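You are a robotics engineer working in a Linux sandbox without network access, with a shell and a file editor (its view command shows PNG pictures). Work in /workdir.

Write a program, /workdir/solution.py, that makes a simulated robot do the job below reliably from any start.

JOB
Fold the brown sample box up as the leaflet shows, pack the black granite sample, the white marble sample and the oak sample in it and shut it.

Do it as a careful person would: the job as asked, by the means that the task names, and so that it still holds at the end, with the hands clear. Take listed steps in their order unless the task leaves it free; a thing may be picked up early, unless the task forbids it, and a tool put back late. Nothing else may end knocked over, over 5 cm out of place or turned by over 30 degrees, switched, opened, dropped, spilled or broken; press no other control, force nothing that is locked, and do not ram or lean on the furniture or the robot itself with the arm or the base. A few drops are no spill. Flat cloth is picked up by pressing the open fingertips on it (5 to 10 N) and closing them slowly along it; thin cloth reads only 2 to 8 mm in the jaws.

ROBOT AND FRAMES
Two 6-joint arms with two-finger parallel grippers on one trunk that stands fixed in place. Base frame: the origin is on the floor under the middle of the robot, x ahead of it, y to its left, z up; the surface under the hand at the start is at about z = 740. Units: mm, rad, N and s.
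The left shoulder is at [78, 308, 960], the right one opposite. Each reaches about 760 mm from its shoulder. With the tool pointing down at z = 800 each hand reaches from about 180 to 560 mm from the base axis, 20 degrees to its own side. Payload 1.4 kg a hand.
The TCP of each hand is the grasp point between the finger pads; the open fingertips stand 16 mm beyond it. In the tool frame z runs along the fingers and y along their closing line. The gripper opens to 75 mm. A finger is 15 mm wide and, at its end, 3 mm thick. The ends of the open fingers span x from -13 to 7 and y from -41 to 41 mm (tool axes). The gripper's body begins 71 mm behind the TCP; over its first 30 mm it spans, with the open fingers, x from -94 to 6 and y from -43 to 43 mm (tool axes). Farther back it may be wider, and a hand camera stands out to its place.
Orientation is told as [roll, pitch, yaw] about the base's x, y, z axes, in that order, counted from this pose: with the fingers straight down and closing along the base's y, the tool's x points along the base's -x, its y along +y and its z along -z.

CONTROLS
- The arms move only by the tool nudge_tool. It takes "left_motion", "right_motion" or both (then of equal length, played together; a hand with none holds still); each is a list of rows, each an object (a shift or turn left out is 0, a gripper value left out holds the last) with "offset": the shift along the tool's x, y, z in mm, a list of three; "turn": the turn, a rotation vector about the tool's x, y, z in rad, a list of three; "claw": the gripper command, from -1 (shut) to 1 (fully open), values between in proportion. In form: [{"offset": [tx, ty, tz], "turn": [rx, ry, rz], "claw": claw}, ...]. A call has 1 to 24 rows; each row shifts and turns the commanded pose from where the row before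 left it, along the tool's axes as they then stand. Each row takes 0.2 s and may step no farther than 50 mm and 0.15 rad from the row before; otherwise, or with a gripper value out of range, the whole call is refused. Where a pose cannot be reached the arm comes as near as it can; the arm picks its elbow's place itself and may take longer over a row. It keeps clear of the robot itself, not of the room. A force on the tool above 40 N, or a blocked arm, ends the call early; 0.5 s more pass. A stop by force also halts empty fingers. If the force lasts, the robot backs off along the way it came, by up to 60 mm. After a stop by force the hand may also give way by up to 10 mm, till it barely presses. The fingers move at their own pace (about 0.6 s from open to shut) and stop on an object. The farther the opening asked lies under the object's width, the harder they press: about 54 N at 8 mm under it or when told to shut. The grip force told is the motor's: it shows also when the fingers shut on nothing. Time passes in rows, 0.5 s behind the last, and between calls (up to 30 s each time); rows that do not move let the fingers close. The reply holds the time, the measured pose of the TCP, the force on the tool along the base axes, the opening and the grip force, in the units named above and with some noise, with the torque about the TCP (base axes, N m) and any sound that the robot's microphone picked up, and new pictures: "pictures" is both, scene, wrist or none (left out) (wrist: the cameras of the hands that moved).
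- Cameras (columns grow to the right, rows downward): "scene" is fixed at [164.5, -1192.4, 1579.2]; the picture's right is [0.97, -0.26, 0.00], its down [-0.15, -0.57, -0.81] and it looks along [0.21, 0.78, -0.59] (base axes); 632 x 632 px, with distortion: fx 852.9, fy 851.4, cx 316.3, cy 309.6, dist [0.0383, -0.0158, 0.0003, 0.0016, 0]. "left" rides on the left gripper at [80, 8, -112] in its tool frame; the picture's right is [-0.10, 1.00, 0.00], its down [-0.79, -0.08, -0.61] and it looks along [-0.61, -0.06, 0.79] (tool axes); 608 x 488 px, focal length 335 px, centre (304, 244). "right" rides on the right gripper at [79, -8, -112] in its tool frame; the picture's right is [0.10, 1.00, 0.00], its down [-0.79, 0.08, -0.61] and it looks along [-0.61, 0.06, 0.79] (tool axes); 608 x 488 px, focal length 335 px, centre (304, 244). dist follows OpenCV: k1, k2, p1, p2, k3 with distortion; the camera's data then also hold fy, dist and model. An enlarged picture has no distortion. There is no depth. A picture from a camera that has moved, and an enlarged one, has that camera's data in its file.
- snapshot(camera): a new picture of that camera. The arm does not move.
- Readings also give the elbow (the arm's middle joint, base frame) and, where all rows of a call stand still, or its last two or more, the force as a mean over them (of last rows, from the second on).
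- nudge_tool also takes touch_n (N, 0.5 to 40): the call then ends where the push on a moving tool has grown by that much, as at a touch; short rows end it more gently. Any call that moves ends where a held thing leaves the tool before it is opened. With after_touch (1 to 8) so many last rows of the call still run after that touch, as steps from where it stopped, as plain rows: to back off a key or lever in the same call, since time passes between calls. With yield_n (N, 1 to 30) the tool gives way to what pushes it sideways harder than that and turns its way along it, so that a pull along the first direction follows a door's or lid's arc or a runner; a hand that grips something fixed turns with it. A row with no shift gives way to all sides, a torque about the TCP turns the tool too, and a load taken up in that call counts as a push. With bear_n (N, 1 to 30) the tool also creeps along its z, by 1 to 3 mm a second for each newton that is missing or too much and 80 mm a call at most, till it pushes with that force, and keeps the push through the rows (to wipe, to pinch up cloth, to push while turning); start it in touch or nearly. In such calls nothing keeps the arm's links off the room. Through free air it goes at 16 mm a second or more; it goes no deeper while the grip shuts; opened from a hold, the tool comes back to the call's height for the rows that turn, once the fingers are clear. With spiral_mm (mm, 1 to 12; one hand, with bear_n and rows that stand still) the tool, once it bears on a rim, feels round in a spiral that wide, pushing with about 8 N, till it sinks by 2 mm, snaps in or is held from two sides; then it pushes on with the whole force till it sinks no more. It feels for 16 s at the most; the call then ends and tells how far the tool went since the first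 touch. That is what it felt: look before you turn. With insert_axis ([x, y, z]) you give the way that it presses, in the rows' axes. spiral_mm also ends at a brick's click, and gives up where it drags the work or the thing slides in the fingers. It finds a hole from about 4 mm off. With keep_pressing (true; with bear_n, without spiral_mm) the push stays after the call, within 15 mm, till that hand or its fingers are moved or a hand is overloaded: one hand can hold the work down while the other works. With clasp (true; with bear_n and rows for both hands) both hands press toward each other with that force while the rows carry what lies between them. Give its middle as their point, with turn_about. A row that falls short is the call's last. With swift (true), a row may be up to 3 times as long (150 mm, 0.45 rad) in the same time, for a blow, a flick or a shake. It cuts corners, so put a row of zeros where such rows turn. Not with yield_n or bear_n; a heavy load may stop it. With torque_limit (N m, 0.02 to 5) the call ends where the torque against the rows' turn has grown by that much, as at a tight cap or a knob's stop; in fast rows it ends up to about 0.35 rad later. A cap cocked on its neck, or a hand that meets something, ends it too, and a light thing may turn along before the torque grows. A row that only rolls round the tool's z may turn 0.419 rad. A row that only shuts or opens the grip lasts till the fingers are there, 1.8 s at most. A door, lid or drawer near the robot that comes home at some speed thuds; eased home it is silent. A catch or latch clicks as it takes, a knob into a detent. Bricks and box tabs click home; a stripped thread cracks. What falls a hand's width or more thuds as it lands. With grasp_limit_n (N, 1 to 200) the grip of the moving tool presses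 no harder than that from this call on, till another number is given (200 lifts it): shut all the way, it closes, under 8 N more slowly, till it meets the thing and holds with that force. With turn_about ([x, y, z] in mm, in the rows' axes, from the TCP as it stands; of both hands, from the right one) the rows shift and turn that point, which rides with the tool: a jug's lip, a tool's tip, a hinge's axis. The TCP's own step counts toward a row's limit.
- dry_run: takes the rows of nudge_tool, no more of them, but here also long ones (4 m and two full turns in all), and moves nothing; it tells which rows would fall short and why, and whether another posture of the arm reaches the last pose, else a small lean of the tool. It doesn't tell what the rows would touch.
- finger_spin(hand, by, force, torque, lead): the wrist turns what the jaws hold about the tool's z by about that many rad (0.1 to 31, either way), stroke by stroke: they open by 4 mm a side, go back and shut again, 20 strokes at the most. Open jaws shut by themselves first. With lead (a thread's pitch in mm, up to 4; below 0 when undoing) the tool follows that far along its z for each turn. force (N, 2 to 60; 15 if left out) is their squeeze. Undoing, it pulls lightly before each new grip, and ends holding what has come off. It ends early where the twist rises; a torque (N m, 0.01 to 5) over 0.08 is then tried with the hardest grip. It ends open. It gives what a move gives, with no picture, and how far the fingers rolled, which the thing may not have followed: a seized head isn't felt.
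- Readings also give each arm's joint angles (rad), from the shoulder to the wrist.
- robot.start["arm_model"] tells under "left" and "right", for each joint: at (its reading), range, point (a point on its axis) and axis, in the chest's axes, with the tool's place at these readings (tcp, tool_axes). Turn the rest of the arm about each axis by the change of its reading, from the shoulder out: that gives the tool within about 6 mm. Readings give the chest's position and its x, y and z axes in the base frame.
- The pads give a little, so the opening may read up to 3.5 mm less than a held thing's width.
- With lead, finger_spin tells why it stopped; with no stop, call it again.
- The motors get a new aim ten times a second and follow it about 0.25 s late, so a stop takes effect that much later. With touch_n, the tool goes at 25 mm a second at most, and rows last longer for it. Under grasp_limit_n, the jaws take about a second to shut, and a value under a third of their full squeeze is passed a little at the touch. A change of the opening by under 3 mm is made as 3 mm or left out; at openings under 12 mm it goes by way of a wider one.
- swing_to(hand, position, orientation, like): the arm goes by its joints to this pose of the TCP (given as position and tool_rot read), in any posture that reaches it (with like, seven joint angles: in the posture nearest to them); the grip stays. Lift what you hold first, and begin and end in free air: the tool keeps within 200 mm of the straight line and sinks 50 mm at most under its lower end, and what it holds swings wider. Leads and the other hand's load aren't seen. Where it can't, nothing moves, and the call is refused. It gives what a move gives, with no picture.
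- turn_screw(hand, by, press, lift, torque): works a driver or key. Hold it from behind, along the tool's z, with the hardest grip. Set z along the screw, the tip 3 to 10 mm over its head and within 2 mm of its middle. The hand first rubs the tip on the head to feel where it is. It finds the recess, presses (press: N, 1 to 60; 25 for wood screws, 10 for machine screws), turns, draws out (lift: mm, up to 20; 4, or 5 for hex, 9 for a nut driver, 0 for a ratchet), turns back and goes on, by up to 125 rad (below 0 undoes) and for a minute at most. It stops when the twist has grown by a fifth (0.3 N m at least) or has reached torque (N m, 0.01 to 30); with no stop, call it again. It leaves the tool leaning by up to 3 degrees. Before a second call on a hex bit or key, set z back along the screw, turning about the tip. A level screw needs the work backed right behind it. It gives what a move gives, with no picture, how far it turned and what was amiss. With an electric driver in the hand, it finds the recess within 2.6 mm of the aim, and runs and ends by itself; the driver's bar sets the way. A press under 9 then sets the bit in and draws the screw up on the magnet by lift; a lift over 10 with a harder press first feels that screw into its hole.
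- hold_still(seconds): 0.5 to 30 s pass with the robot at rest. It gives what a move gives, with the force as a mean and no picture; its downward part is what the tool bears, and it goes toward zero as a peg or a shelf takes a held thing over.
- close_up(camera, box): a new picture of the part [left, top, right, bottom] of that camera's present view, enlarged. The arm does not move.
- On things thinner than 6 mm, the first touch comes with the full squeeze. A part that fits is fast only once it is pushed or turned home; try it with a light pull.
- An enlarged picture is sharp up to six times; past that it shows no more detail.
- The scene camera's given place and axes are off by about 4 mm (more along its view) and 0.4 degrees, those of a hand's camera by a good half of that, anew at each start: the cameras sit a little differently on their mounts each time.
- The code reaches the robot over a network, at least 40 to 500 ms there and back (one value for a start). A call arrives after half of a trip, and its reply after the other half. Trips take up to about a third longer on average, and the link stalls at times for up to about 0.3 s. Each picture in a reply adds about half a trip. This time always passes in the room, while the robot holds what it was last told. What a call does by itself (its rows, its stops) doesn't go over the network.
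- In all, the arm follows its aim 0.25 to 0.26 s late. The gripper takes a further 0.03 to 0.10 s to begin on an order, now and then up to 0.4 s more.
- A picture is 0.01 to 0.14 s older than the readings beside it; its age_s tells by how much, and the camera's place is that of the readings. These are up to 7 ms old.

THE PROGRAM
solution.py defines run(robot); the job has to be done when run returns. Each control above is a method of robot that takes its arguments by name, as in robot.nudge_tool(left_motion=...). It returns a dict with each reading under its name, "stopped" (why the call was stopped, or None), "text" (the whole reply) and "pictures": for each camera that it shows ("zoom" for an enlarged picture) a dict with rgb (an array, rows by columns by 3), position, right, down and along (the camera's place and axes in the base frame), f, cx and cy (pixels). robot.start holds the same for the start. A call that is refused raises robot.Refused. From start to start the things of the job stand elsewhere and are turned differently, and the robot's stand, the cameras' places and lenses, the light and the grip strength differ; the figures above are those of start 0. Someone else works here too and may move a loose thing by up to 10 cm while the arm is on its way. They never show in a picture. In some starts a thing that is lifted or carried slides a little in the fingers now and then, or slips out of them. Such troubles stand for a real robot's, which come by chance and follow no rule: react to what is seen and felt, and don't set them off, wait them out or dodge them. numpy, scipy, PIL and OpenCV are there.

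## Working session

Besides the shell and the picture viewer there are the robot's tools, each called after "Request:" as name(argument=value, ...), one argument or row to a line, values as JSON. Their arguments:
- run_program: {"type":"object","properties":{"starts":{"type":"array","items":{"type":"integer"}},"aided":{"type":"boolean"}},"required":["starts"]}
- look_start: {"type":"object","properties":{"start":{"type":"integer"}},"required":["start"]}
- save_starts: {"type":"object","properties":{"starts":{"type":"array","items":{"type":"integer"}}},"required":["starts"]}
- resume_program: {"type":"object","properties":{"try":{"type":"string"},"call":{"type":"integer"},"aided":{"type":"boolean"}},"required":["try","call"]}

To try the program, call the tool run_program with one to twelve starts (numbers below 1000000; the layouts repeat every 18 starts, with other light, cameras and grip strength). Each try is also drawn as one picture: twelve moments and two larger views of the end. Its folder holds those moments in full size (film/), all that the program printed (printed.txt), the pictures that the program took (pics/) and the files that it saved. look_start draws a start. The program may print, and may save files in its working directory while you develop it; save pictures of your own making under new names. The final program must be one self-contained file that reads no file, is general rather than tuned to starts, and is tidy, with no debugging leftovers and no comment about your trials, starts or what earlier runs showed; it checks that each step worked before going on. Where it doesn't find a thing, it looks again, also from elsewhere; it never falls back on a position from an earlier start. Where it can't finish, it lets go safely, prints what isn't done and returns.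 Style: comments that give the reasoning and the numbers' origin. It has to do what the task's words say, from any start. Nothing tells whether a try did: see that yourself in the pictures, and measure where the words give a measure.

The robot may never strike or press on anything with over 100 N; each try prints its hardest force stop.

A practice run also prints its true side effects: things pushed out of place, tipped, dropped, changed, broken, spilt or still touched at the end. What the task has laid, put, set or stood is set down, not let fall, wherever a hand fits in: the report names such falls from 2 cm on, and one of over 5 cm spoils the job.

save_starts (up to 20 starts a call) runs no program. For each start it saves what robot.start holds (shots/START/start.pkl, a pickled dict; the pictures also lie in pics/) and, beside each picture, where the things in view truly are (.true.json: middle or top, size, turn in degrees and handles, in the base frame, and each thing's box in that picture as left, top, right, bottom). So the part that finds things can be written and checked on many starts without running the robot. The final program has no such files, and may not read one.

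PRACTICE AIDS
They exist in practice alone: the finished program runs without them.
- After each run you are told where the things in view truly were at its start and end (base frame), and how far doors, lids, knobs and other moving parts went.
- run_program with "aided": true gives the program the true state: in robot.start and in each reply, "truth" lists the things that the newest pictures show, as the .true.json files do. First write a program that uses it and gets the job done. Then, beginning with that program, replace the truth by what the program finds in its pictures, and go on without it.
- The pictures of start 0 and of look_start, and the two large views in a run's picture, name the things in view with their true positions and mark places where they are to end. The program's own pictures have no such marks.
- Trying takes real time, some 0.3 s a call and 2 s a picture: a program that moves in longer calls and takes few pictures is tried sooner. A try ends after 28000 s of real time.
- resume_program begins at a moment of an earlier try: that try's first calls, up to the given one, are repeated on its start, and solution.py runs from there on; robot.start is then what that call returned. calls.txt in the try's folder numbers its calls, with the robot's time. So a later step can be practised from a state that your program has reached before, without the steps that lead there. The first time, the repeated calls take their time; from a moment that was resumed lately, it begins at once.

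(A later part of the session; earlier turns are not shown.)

View /workdir/dev/a.png

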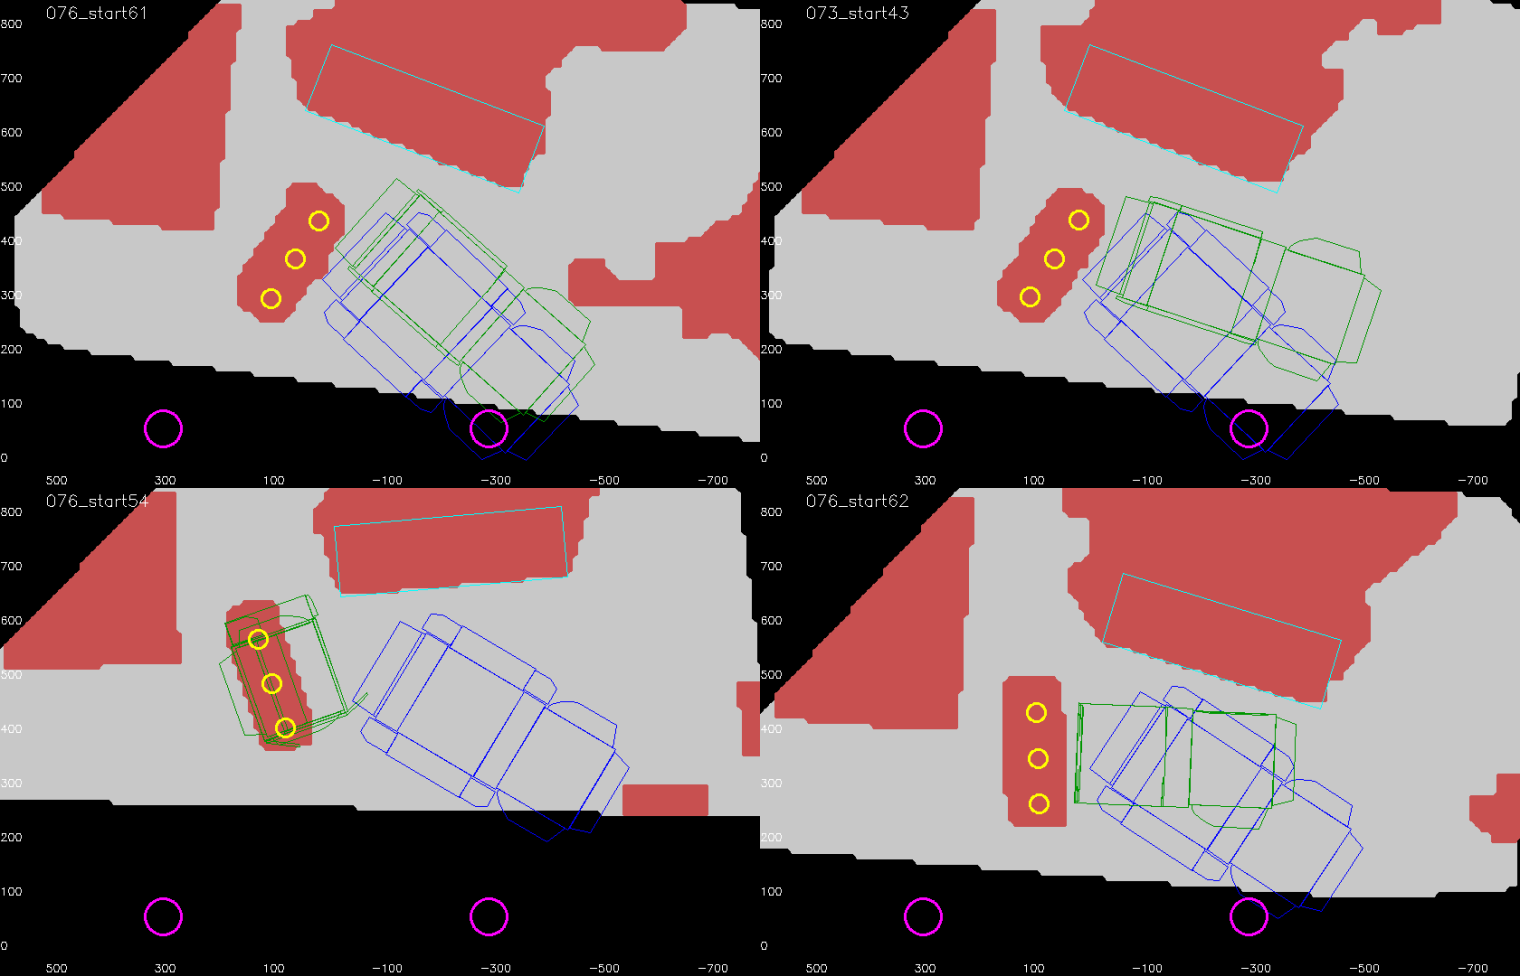

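View /workdir/runs/076_start61/film.png

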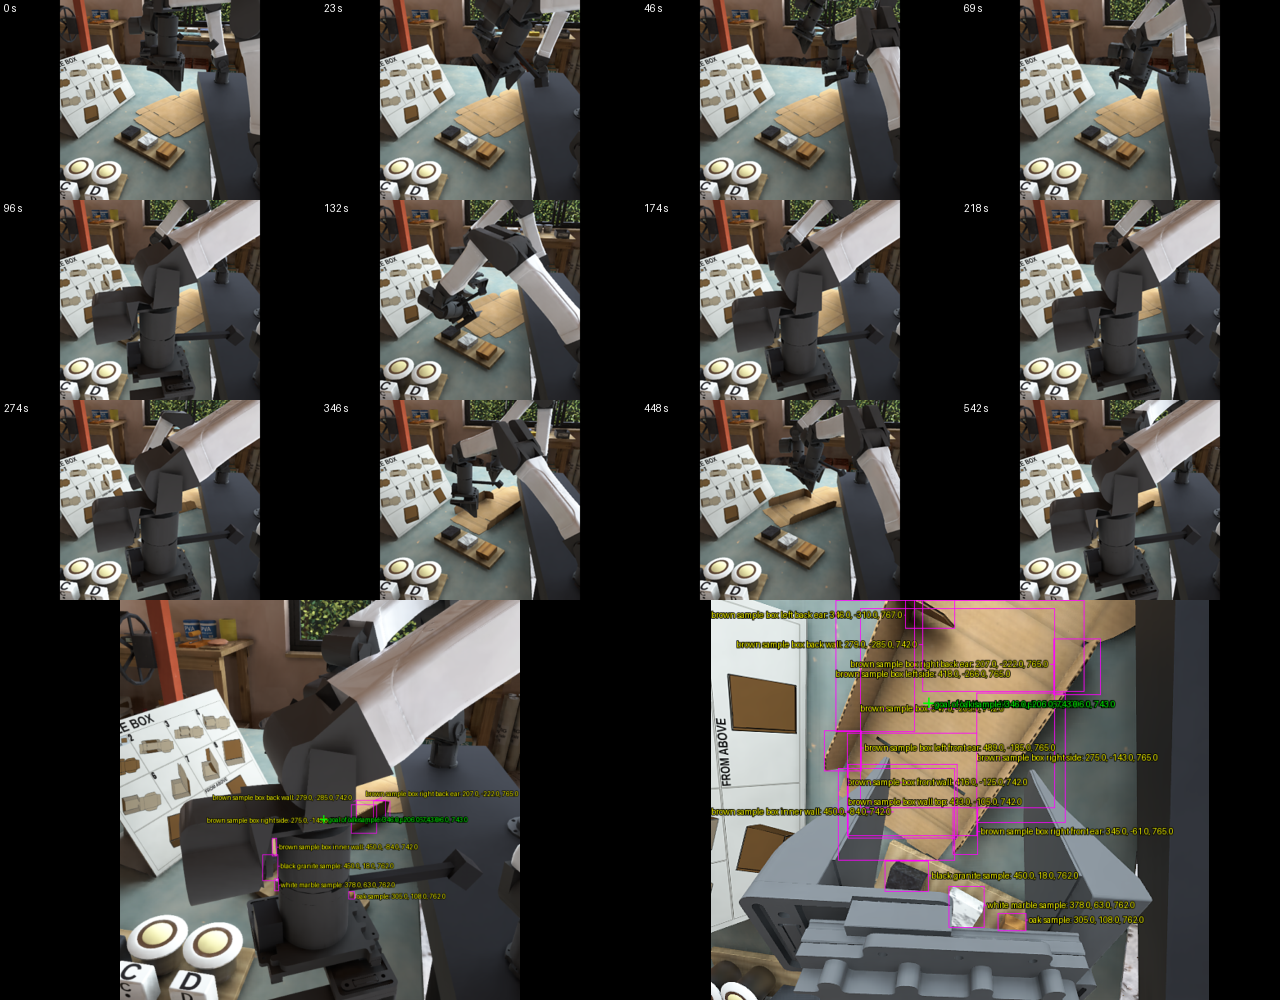

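```bash
cd /workdir; ls; wc -l src/*
```

```text
dev
mk.sh
pics
runs
shots
solution.py
src
src_v1
src_v10
src_v11
src_v12
src_v2
src_v3
src_v4
src_v5
src_v6
src_v7
src_v8
src_v9
start0
    77 src/a_geo.py
   185 src/b_arm.py
   180 src/c_rig.py
    79 src/d_box.py
   240 src/e_vis.py
   153 src/f_survey.py
    86 src/g_room.py
   121 src/h_track.py
    93 src/k_stance.py
    87 src/l_site.py
   457 src/m_moves.py
    85 src/n_pack.py
   123 src/w_flow.py
   156 src/x_dev.py
  2122 total
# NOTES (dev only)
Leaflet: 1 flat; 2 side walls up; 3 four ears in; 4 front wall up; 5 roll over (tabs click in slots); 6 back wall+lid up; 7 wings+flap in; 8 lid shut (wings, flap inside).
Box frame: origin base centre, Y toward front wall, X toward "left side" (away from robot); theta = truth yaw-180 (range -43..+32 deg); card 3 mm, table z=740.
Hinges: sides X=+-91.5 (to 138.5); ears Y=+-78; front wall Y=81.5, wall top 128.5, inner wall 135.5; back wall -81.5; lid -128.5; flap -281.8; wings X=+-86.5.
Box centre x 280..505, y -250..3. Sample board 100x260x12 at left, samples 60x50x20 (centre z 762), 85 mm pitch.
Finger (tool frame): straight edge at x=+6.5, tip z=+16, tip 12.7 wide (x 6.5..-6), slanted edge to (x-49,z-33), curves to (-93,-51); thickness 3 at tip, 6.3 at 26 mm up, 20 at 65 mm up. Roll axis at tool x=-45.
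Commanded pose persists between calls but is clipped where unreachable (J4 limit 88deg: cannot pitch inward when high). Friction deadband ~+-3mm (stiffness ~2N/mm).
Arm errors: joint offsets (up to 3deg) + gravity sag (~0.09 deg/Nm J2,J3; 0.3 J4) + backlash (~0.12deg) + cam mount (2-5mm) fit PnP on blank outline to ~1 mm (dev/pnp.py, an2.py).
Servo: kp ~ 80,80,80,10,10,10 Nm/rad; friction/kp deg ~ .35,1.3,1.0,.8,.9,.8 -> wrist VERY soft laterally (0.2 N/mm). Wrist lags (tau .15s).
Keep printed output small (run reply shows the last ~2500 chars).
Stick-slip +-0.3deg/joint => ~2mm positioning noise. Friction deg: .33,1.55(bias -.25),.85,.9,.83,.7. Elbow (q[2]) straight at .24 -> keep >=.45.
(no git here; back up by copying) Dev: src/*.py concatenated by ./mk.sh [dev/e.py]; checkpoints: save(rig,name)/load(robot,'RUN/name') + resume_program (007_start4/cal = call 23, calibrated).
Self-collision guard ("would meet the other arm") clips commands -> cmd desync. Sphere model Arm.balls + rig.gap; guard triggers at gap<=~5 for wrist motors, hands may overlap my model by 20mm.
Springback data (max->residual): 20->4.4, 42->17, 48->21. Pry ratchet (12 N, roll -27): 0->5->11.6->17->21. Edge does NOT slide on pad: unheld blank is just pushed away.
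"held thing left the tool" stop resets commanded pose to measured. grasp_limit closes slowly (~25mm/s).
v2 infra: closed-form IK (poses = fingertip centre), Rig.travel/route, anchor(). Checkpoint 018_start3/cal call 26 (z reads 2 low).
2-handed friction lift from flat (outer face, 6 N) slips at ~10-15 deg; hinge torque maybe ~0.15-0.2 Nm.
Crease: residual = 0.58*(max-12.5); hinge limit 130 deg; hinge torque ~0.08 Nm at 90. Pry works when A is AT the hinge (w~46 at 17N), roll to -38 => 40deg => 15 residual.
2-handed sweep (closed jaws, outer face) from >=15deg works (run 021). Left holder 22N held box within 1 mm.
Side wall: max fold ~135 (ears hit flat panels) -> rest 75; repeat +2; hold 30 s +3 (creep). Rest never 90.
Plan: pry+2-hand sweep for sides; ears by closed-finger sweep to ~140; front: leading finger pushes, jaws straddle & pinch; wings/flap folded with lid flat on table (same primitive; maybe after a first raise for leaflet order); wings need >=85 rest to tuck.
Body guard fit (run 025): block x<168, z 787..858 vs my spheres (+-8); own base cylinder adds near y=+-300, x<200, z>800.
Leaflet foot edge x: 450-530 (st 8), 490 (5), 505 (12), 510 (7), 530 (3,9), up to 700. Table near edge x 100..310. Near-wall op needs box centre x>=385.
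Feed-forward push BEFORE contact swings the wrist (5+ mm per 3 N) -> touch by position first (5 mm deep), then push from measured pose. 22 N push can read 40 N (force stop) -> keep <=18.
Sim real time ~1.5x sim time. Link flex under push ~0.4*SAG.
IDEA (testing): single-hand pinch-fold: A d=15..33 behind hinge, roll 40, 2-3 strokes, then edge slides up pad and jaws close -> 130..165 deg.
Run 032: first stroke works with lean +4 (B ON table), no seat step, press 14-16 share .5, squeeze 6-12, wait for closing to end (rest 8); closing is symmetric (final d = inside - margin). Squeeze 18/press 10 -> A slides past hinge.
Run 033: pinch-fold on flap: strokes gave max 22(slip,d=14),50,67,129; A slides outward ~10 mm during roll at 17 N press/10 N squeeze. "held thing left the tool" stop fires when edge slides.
Run 034: SINGLE-HAND stroke() WORKS: flap 2 strokes -> 141 (rest 78); side 3 strokes -> 135 (rest 72). Edge slides on pad when rel angle >~34 (mu~0.6). First stroke needs tilt<=10..15 (far edge x<=500). ckpt 034_start16/farside call 101.
Run 035: flap reaches >=160 (d=36 too big: B slips past edge -> use d<=30). Ear sweep works (138-153 -> rest 75-84) but lowers side rest by ~8 and can jam if side is pushed past 90 (push far out/low). A stop seems to reset BOTH hands' commands.
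```

```bash
cd /workdir; cat src/a_geo.py src/b_arm.py src/c_rig.py
```

```text
import collections
import math
import re

import cv2
import numpy as np
from scipy.ndimage import map_coordinates
from scipy.optimize import least_squares
from scipy.spatial.transform import Rotation

A = np.array
DOWN = np.diag([-1.0, 1.0, -1.0])
HANDS = ("left", "right")
EX, EY, EZ = np.eye(3)


def rv(v):
    """Rotation matrix of a rotation vector."""
    x, y, z = v
    a = math.sqrt(x * x + y * y + z * z)
    if a < 1e-12:
        return np.eye(3)
    K = A([[0, -z, y], [z, 0, -x], [-y, x, 0]]) / a
    return np.eye(3) + math.sin(a) * K + (1 - math.cos(a)) * K @ K


def logr(R):
    """Rotation vector of a rotation matrix."""
    w = A([R[2, 1] - R[1, 2], R[0, 2] - R[2, 0], R[1, 0] - R[0, 1]]) / 2
    s, c = math.sqrt(w @ w), (R[0, 0] + R[1, 1] + R[2, 2] - 1) / 2
    if c < -0.99:
        return Rotation.from_matrix(R).as_rotvec()
    return w if s < 1e-9 else w * math.atan2(s, c) / s


def Rx(deg):
    return rv(EX * math.radians(deg))


def Ry(deg):
    return rv(EY * math.radians(deg))


def Rz(deg):
    return rv(EZ * math.radians(deg))


def from_rpy(rpy):
    return Rotation.from_euler("xyz", rpy).as_matrix() @ DOWN


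def to_rpy(R):
    return Rotation.from_matrix(R @ DOWN).as_euler("xyz")


def unit(v):
    return v / (np.linalg.norm(v, axis=-1, keepdims=True) + 1e-12)


def sind(deg):
    return math.sin(math.radians(deg))


def cosd(deg):
    return math.cos(math.radians(deg))


def cross(a, b):
    return a[..., [1, 2, 0]] * b[..., [2, 0, 1]] - a[..., [2, 0, 1]] * b[..., [1, 2, 0]]


def rots(axis, deg):
    return Rotation.from_rotvec(np.radians(deg)[..., None] * axis).as_matrix()


def pose_grid(*ranges):
    return np.stack(np.meshgrid(*ranges, indexing="ij"), -1).reshape(-1, len(ranges)).astype(float)


# ---------------------------------------------------------------- one arm
JOINTS = [0, 1, 3, 4, 5, 6]  # the third reading is a dummy
# Link lengths, from robot.start["arm_model"] turned to all-zero readings.
SHOULDER_OUT, SHOULDER_Z, UPPER, FORE, FORE_BEND, WRIST = 20.0, 960.0, 264.0, 252.24, 0.2402, 74.0
ROLL_OFFSET, HAND, TIP = 44.0, 182.3, 16.0
KP = A([80, 80, 80, 10, 10, 10.0])
STICK = np.radians([0.35, 0.5, 0.45, 0.8, 0.8, 0.75])
STICK_PER_NM = np.radians([0, 0.09, 0.09, 0.38, 0.2, 0])
DROOP = np.radians([0, -0.1, 0, 0, 0, 0])
BACKLASH = np.radians([0.14, 0.05, 0.04, 0.06, 0.10, 0.09])
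SAG = np.radians([0, 0.08, 0.1, 0.25, 0.3, 0.1])
MASS = A([1.5, 1.0, 0.45, 0.4, 0.8])
LINK_RADII = A([36.0] * 5 + [46] + [40] + [35] * 5 + [45] + [38, 36, 36])
HAND_BALLS = A([[-44, 0, -181, 34], [-44, 0, -151, 30], [-44, 0, -121, 30]]
               + [[x, y, -94, 13] for x in (-84, -45, -4) for y in (-31, 0, 31)]
               + [[5, 3, -133, 10], [30, 5, -132, 8], [55, 7, -131, 8], [84, 8, -133, 18]], float)
FINGER_BALLS = A([[0, 1, -4, 4], [-4, 2, -16, 8], [-12, 3, -36, 13], [-6, 8, -64, 13], [-36, 8, -60, 14], [-62, 9, -73, 11],
                  [-84, 9, -76, 10]], float)


def dot(a, b):
    return (a * b).sum(-1)


class Arm:
    """Kinematics; poses are those of the point midway between the fingertips. All of it takes stacks of poses."""

    def __init__(self, name, start):
        self.name, self.side = name, 1 if name == "left" else -1
        self.base = A([60.0, 300.0 * self.side, SHOULDER_Z])
        self.lim = A(start["arm_model"][name]["range"])[JOINTS]
        self.lim[2, 0] = 0.45
        cam = start["pictures"][name]
        R = from_rpy(start[name + "_tool_rot"])
        self.cam_p = R.T @ (cam["position"] - A(start[name + "_position"])) - TIP * EZ
        U, _, V = np.linalg.svd(R.T @ np.c_[cam["right"], cam["down"], cam["along"]])
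        self.cam_R, self.f, self.centre = U @ V, cam["f"], A([cam["cx"], cam["cy"]])
        self.shape = cam["rgb"].shape[:2]
        self.cal, self.cast = np.zeros(21), np.zeros(2)
        self.lag = np.zeros(6)
        self.q = A(start["arm_model"][name]["at"])[JOINTS]
        self.claw = 1.0
        self.read(start)
        self.resync()

    def resync(self):
        self.cmd, self.aim, self.way, self.flex = self.q.copy(), self.q.copy(), np.zeros(6), np.zeros(6)
        self.trim = np.zeros((2, 6))
        self.synced, self.push = False, None

    def chain(self, q):
        """Tip, tool axes, and each joint's point and axis."""
        s = -self.side
        q = [q[..., i, None] for i in range(6)]
        out = np.cos(s * q[0]) * EX + np.sin(s * q[0]) * EY
        ey = np.cos(s * q[0]) * EY - np.sin(s * q[0]) * EX

        def way(a):
            return out * np.sin(a) + EZ * np.cos(a)
        pitch = q[1] + q[2] + q[3]
        P1 = self.base + SHOULDER_OUT * out
        P2 = P1 + UPPER * way(q[1])
        P3 = P2 + FORE * way(q[1] + q[2] - FORE_BEND)
        P4 = P3 + WRIST * way(pitch)
        ex = way(pitch + math.pi / 2)
        z = s * np.cos(q[4]) * ey + np.sin(q[4]) * way(pitch)
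        x = ex * np.cos(q[5]) + s * cross(z, ex) * np.sin(q[5])
        return (P4 + ROLL_OFFSET * x + HAND * z, np.stack([x, cross(z, x), z], -1),
                np.stack([self.base + 0 * out, P1, P2, P3, P4, P4], -2), np.stack([s * EZ + 0 * out, ey, ey, ey, s * ex, s * z], -2))

    def fk(self, q):
        return self.chain(q)[:2]

    def jac(self, q):
        p, R, P, W = self.chain(q)
        return np.vstack([cross(W, p - P).T, W.T])

    def weight(self, q):
        """The torques (N m) of the links' weight."""
        p, R, P, W = self.chain(q)
        com = np.concatenate([(P[..., 1:5, :] + P[..., 2:6, :]) / 2, (p + R @ [-44, 0, -116])[..., None, :]], -2)
        above = np.triu(np.ones((6, 6)))[:, 1:] * MASS * 9.81e-3
        d = above @ com - above.sum(1)[:, None] * P
        return W[..., 1] * d[..., 0] - W[..., 0] * d[..., 1]

    def bend(self, q, cal=None):
        """What the true joint angles have over the read ones: offsets, and sag under the links' weight."""
        cal = self.cal if cal is None else cal
        return cal[:6] + SAG * self.weight(q) * (1 + cal[[12, 12, 13, 14, 14, 14]])

    def true(self, q=None, cal=None):
        """The pose that the fingertips truly have at these readings, or now."""
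        q = self.q + self.lag - self.flex if q is None else q
        cal = self.cal if cal is None else cal
        p, R = self.fk(q + self.bend(q, cal))
        stand = rv(cal[18:])
        return self.base + cal[15:18] + (p - self.base) @ stand.T, stand @ R

    def camera(self, p, R, cal=None):
        cal = self.cal if cal is None else cal
        return p + R @ (self.cam_p + cal[6:9]), R @ rv(cal[9:12]) @ self.cam_R

    def ik(self, p, R):
        """Joint readings that truly give this pose, and how far (rad) they keep from their limits."""
        s, stand = -self.side, rv(self.cal[18:])
        x, z = R[..., 0] @ stand, R[..., 2] @ stand
        w = (p - self.base - self.cal[15:18]) @ stand - ROLL_OFFSET * x - HAND * z
        az = np.arctan2(w[..., 1], w[..., 0])[..., None]
        out, ey = np.cos(az) * EX + np.sin(az) * EY, np.cos(az) * EY - np.sin(az) * EX
        pitch = np.arctan2(dot(z, out), z[..., 2]) % (2 * math.pi)
        ex = out * np.cos(pitch)[..., None] - EZ * np.sin(pitch)[..., None]
        r, h = dot(w, out) - SHOULDER_OUT - WRIST * np.sin(pitch), w[..., 2] - WRIST * np.cos(pitch)
        c = (r * r + h * h - UPPER ** 2 - FORE ** 2) / (2 * UPPER * FORE)
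        elbow = np.arccos(np.clip(c, -1, 1))
        q1 = np.arctan2(r, h) - np.arctan2(FORE * np.sin(elbow), UPPER + FORE * np.cos(elbow))
        q = np.stack([s * az[..., 0], q1, elbow + FORE_BEND, pitch - q1 - elbow - FORE_BEND,
                      np.arccos(np.clip(s * dot(z, ey), -1, 1)), np.arctan2(s * dot(cross(z, ex), x), dot(ex, x))], -1)
        q = q - self.bend(q - self.cal[:6])
        return q, np.minimum(q - self.lim[:, 0], self.lim[:, 1] - q).min(-1) - np.maximum(c - 1, 0)

    def balls(self, q, width):
        """The arm as spheres (centres, radii): links, wrist motors, gripper, camera, fingers."""
        p, R, P, W = self.chain(q)
        P = [P[..., i, None, :] for i in range(6)]
        fore, t = P[3] - P[2], np.linspace(0, 1, 7)[:, None]
        knee = P[3] - 245 / FORE * (fore * math.cos(FORE_BEND) + cross(W[..., 2, None, :], fore) * math.sin(FORE_BEND))
        motor = W[..., 4, None, :] * self.side
        finger = FINGER_BALLS + [0, width / 2, 0, 0]
        hand = np.vstack([HAND_BALLS * [1, self.side, 1, 1], finger, finger * [1, -1, 1, 1]])
        C = np.concatenate([P[1] + t[1:] * (P[2] - P[1]), knee + t * (P[3] - knee), (P[3] + P[4]) / 2 + 20 * motor,
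                            P[4] + 39 * motor, P[4] + 64 * motor, hand[:, :3] @ np.swapaxes(R, -1, -2) + p[..., None, :]], -2)
        return C, np.r_[LINK_RADII, hand[:, 3]]

    def read(self, reply):
        # The pose is told more finely than the joint angles, so it refines them.
        q = A(reply[self.name + "_joint angles"])[JOINTS]
        p, R = self.fk(q)
        told = from_rpy(reply[self.name + "_tool_rot"])
        w = A([1, 1, 1, 500, 500, 500.0]) / 0.25
        e = np.r_[A(reply[self.name + "_position"]) + TIP * told[:, 2] - p, logr(told @ R.T)] * w
        J = self.jac(q) * w[:, None]
        q = q + np.linalg.solve(J.T @ J + np.eye(6) / 0.001 ** 2, J.T @ e)
        self.lag = np.clip(self.lag - (q - self.q), -BACKLASH, BACKLASH)
        self.q = q
        self.width = reply[self.name + "_grip_width"]
        self.grip = reply[self.name + "_finger_force"]
        self.force = A(reply[self.name + "_wrist_force"])

    def tip(self):
        return self.true()[0]

    def load(self, q, push):
        """Joint torques (N m) with which the tip pushes so (N, and N mm)."""
        return np.zeros(6) if push is None else self.jac(q)[:len(push)].T @ push * 1e-3

    def pressing(self, q, force):
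        """The joint command with which the tip presses down so hard at q: it is what the robot checks for collisions."""
        p, R, P, W = self.chain(q)
        return q - force * 1e-3 * cross(W, p[..., None, :] - P)[..., 2] / KP

    def command(self, q, push):
        """Joint command that brings the joints to q against their friction while the tip pushes."""
        torque = self.load(q, push)
        flex = 0.4 * SAG * torque
        self.way = np.clip(self.way + (q + flex - self.aim - self.flex) / np.radians(0.06), -1, 1)
        self.aim, self.flex = q, flex
        stick = STICK + STICK_PER_NM * np.abs(torque - self.weight(q))
        trim = (self.trim[0] * (1 - self.way) + self.trim[1] * (1 + self.way)) / 2
        cmd = q + flex + self.way * stick + trim + DROOP + torque / KP
        return np.clip(cmd, self.lim[:, 0] - [0, 0, 0.12, 0, 0, 0] + 0.01, self.lim[:, 1] - 0.01)

    def rows(self, q, claw):
        """The rows of nudge_tool that lead from each of these joint commands to the next."""
        p, R = self.fk(q)
        p = p - TIP * R[..., 2]
        return [{"offset": ((p[k + 1] - p[k]) @ R[k]).tolist(), "turn": logr(R[k].T @ R[k + 1]).tolist(), "claw": float(claw)}
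                for k in range(len(q) - 1)]

    def learn(self):
        """At rest in free air: what a joint lacks of its aim it will lack again nearby, when it goes the same way."""
        lack = np.clip(self.aim - self.q, -0.015, 0.015)
        self.trim += np.outer([1, 1], lack) * np.where(np.outer([-1, 1], self.way) > -0.5, 1, 0.3)
        self.aim = self.aim - lack


# ---------------------------------------------------------------- both arms
TABLE = 740.0


def block(centre, half, R=np.eye(3)):
    return A(centre, float), A(half, float), R


PLATE = block([-20, 0, 823], [168, 430, 23])  # what the arms stand on


def distance(C, r, centre, half, R):
    """Least distance of spheres from a block."""
    d = np.maximum(np.abs((C - centre) @ R) - half, 0)
    return (np.sqrt(dot(d, d)) - r).min(-1)


PACE = A([400, 400, 400, 300, 250, 250])


def claw_of(width):
    return width / 37.5 - 1


def other(h):
    return "left" if h == "right" else "right"


class Failed(Exception):
    pass


class Moved(Exception):
    pass


class Rig:
    def __init__(self, robot):
        self.robot = robot
        self.arms = {h: Arm(h, robot.start) for h in HANDS}
        self.blocks = []
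        self.rng = np.random.default_rng(0)
        self.box = self.firm = self.clear = None
        self.samples, self.loose, self.done = {}, {}, set()
        self.setbacks, self.lost_at = 0, None
        self.clicked = self.rechecked = False

    def call(self, name, **kw):
        try:
            r = getattr(self.robot, name)(**kw)
        except self.robot.Refused as refusal:
            raise Failed("%s was refused: %s" % (name, refusal))
        if "left_position" in r:
            for arm in self.arms.values():
                arm.read(r)
            self.clicked |= "click" in r["text"]
        return r

    def anchor(self, h):
        """Rows are relative to a commanded pose that is never told; swing_to sets it outright."""
        arm = self.arms[h]
        q = arm.q.copy()
        p, R = arm.fk(q)
        try:
            self.call("swing_to", hand=h, position=(p - TIP * R[:, 2]).tolist(), orientation=to_rpy(R).tolist(),
                      like=np.insert(q, 2, 0).tolist())
        except Failed:
            return
        arm.resync()
        arm.cmd, arm.synced = q, True

    def play(self, tracks, rest=1, **kw):
        """tracks: hand -> list of (joints, claw, push), one a row."""
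        n = max(len(t) for t in tracks.values()) + rest
        tracks = {h: list(t) + [t[-1]] * (n - len(t)) for h, t in tracks.items()}
        cmds = {}
        for h, t in tracks.items():
            arm = self.arms[h]
            cmds[h] = A([arm.cmd] + [arm.command(q, f) for q, c, f in t])
            arm.cmd, arm.claw, arm.push = cmds[h][-1], *t[-1][1:]
        rows, step_of = {h: [] for h in tracks}, []
        for i in range(n):
            for parts in range(1, 99):
                new = {h: self.arms[h].rows(np.linspace(q[i], q[i + 1], parts + 1), tracks[h][i][1]) for h, q in cmds.items()}
                if all(np.linalg.norm(r["offset"]) < 48 and np.linalg.norm(r["turn"]) < 0.145 for rs in new.values() for r in rs):
                    break
            step_of += [i] * parts
            for h in tracks:
                rows[h] += new[h]
        size = math.ceil(len(step_of) / math.ceil(len(step_of) / 24))
        for i in range(0, len(step_of), size):
            r = self.call("nudge_tool", **{h + "_motion": rs[i:i + size] for h, rs in rows.items()}, **kw)
            if r["stopped"] or "out of reach" in r["text"]:
                pressing = {h: [(arm.aim, arm.claw, arm.push)] for h, arm in self.arms.items() if arm.push is not None}
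                for arm in self.arms.values():
                    arm.resync()
                if "left the tool" not in r["text"]:
                    raise Failed("the move was cut short")
                row = re.search(r"in row (\d+)", r["text"])
                k = step_of[min(i + (int(row[1]) - 1 if row else size), len(step_of) - 1)]
                return self.play(pressing | {h: t[k:] for h, t in tracks.items()}, rest=0, **kw)

    def line(self, h, poses, step=8.0, claw=None, push=None):
        """Track that takes the fingertips in straight lines through poses [(tip, R), ...]."""
        arm = self.arms[h]
        p, R = arm.true(arm.aim)
        claw = arm.claw if claw is None else claw
        ps, Rs = [], []
        for p1, R1 in poses:
            w = logr(R1 @ R.T)
            n = max(1, math.ceil(max(np.linalg.norm(p1 - p), np.linalg.norm(w) * 200) / step - 0.01))
            ps += [p + (p1 - p) * k / n for k in range(1, n + 1)]
            Rs += [rv(w * k / n) @ R for k in range(1, n + 1)]
            p, R = A(p1, float), R1
        q = arm.ik(A(ps), A(Rs))[0]
        return [(qk, claw, push) for qk in np.clip(q, arm.lim[:, 0], arm.lim[:, 1])]

    def go(self, h, p, R, step=8.0, claw=None, push=None, **kw):
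        return self.play({h: self.line(h, [(A(p, float), R)], step, claw, push)}, **kw)

    def gap(self, h, q, width, others=None, blocks=(), fingers=True, fixed=True):
        """Least distance from the arm at q to the other arm (at others: joints and width), the plate and the blocks."""
        C, r = self.arms[h].balls(q, width)
        mate = self.arms[other(h)]
        out = np.full(C.shape[:-2], 999.0)
        for qo, wo in [(mate.aim, mate.width)] if others is None else others:
            Co, ro = mate.balls(qo, wo)
            d2 = dot(C, C)[..., None] + dot(Co, Co)[..., None, :] - 2 * C @ np.swapaxes(Co, -1, -2)
            out = np.minimum(out, (np.sqrt(np.maximum(d2, 0)) - r[:, None] - ro).min((-1, -2)) - 20)
        if fixed:
            arm, n = self.arms[h], None if fingers else -2 * len(FINGER_BALLS)
            gaps = [out, distance(C[..., 6:, :], r[6:], *PLATE) - 25, distance(C[..., 13:, :], r[13:], *block(arm.base - 15 * EZ, 20 * EZ)) - 70]
            C = arm.balls(q + arm.cal[:6], width)[0][..., 6:, :] + arm.cal[15:18]
            gaps += [distance(C, r[6:], *part) for part in self.blocks] + [distance(C[..., :n, :], r[6:n], *part) for part in blocks]
            out = np.min(gaps, axis=0)
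        return out

    def routes(self, h, goal, width, blocks=()):
        """Joint paths to goal that keep 12 mm clear, or as clear as its ends: straight, or by random via points."""
        arm = self.arms[h]
        start = arm.aim
        blocks = [block([0, 0, TABLE - 20], [2000, 2000, 45]), *blocks]
        need = min(12, self.gap(h, A([start, goal]), width, blocks=blocks).min() - 2)

        def free(a, b):
            t = np.linspace(0, 1, 24)[:, None, None]
            return self.gap(h, a + t * (b - a), width, blocks=blocks).min(0) >= need
        if free(start[None], goal[None])[0]:
            yield [goal]
        for spread in (0.2, 0.35, 0.5, 0.7):
            t = self.rng.uniform(0, 1, (60, 1))
            via = np.clip(start + t * (goal - start) + self.rng.normal(0, spread, (60, 6)), arm.lim[:, 0] + 0.1, arm.lim[:, 1] - 0.1)
            first, second = via[free(start[None], via)], via[free(via, goal[None])]
            options = [[a, goal] for a in first if (a == second).all(1).any()]
            if not options and len(second):
                options = [[a, b, goal] for a in first[:12] for b in second[free(a[None], second)]]
            yield from sorted(options, key=lambda o: np.linalg.norm(np.diff([start] + o, axis=0) * PACE, axis=1).sum())[:3]

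    def travel(self, h, goal, claw=None, blocks=(), rest=1):
        arm = self.arms[h]
        claw = arm.claw if claw is None else claw
        if not arm.synced:
            self.anchor(h)
        arm.trim *= 0.5
        if claw < arm.claw and self.gap(h, goal, arm.width) < 15:
            self.play({h: [(arm.aim, claw, None)]}, rest=2)
        for route in self.routes(h, goal, max(arm.width, (claw + 1) * 37.5), blocks):
            path = [arm.aim]
            for q in route:
                path += list(np.linspace(path[-1], q, 2 + int((np.abs(q - path[-1]) * PACE).max() / 35))[1:])
            few = A([arm.cmd] + path[:0:-math.ceil(len(path) / 24)][::-1])
            if "fall short" not in self.call("dry_run", **{h + "_motion": arm.rows(few, claw)})["text"]:
                return self.play({h: [(q, claw, None) for q in path[1:]]}, rest=rest)
        raise Failed("no free way for the %s arm" % h)

    def error(self, h):
        arm = self.arms[h]
        return arm.tip() - arm.true(arm.aim)[0]
```

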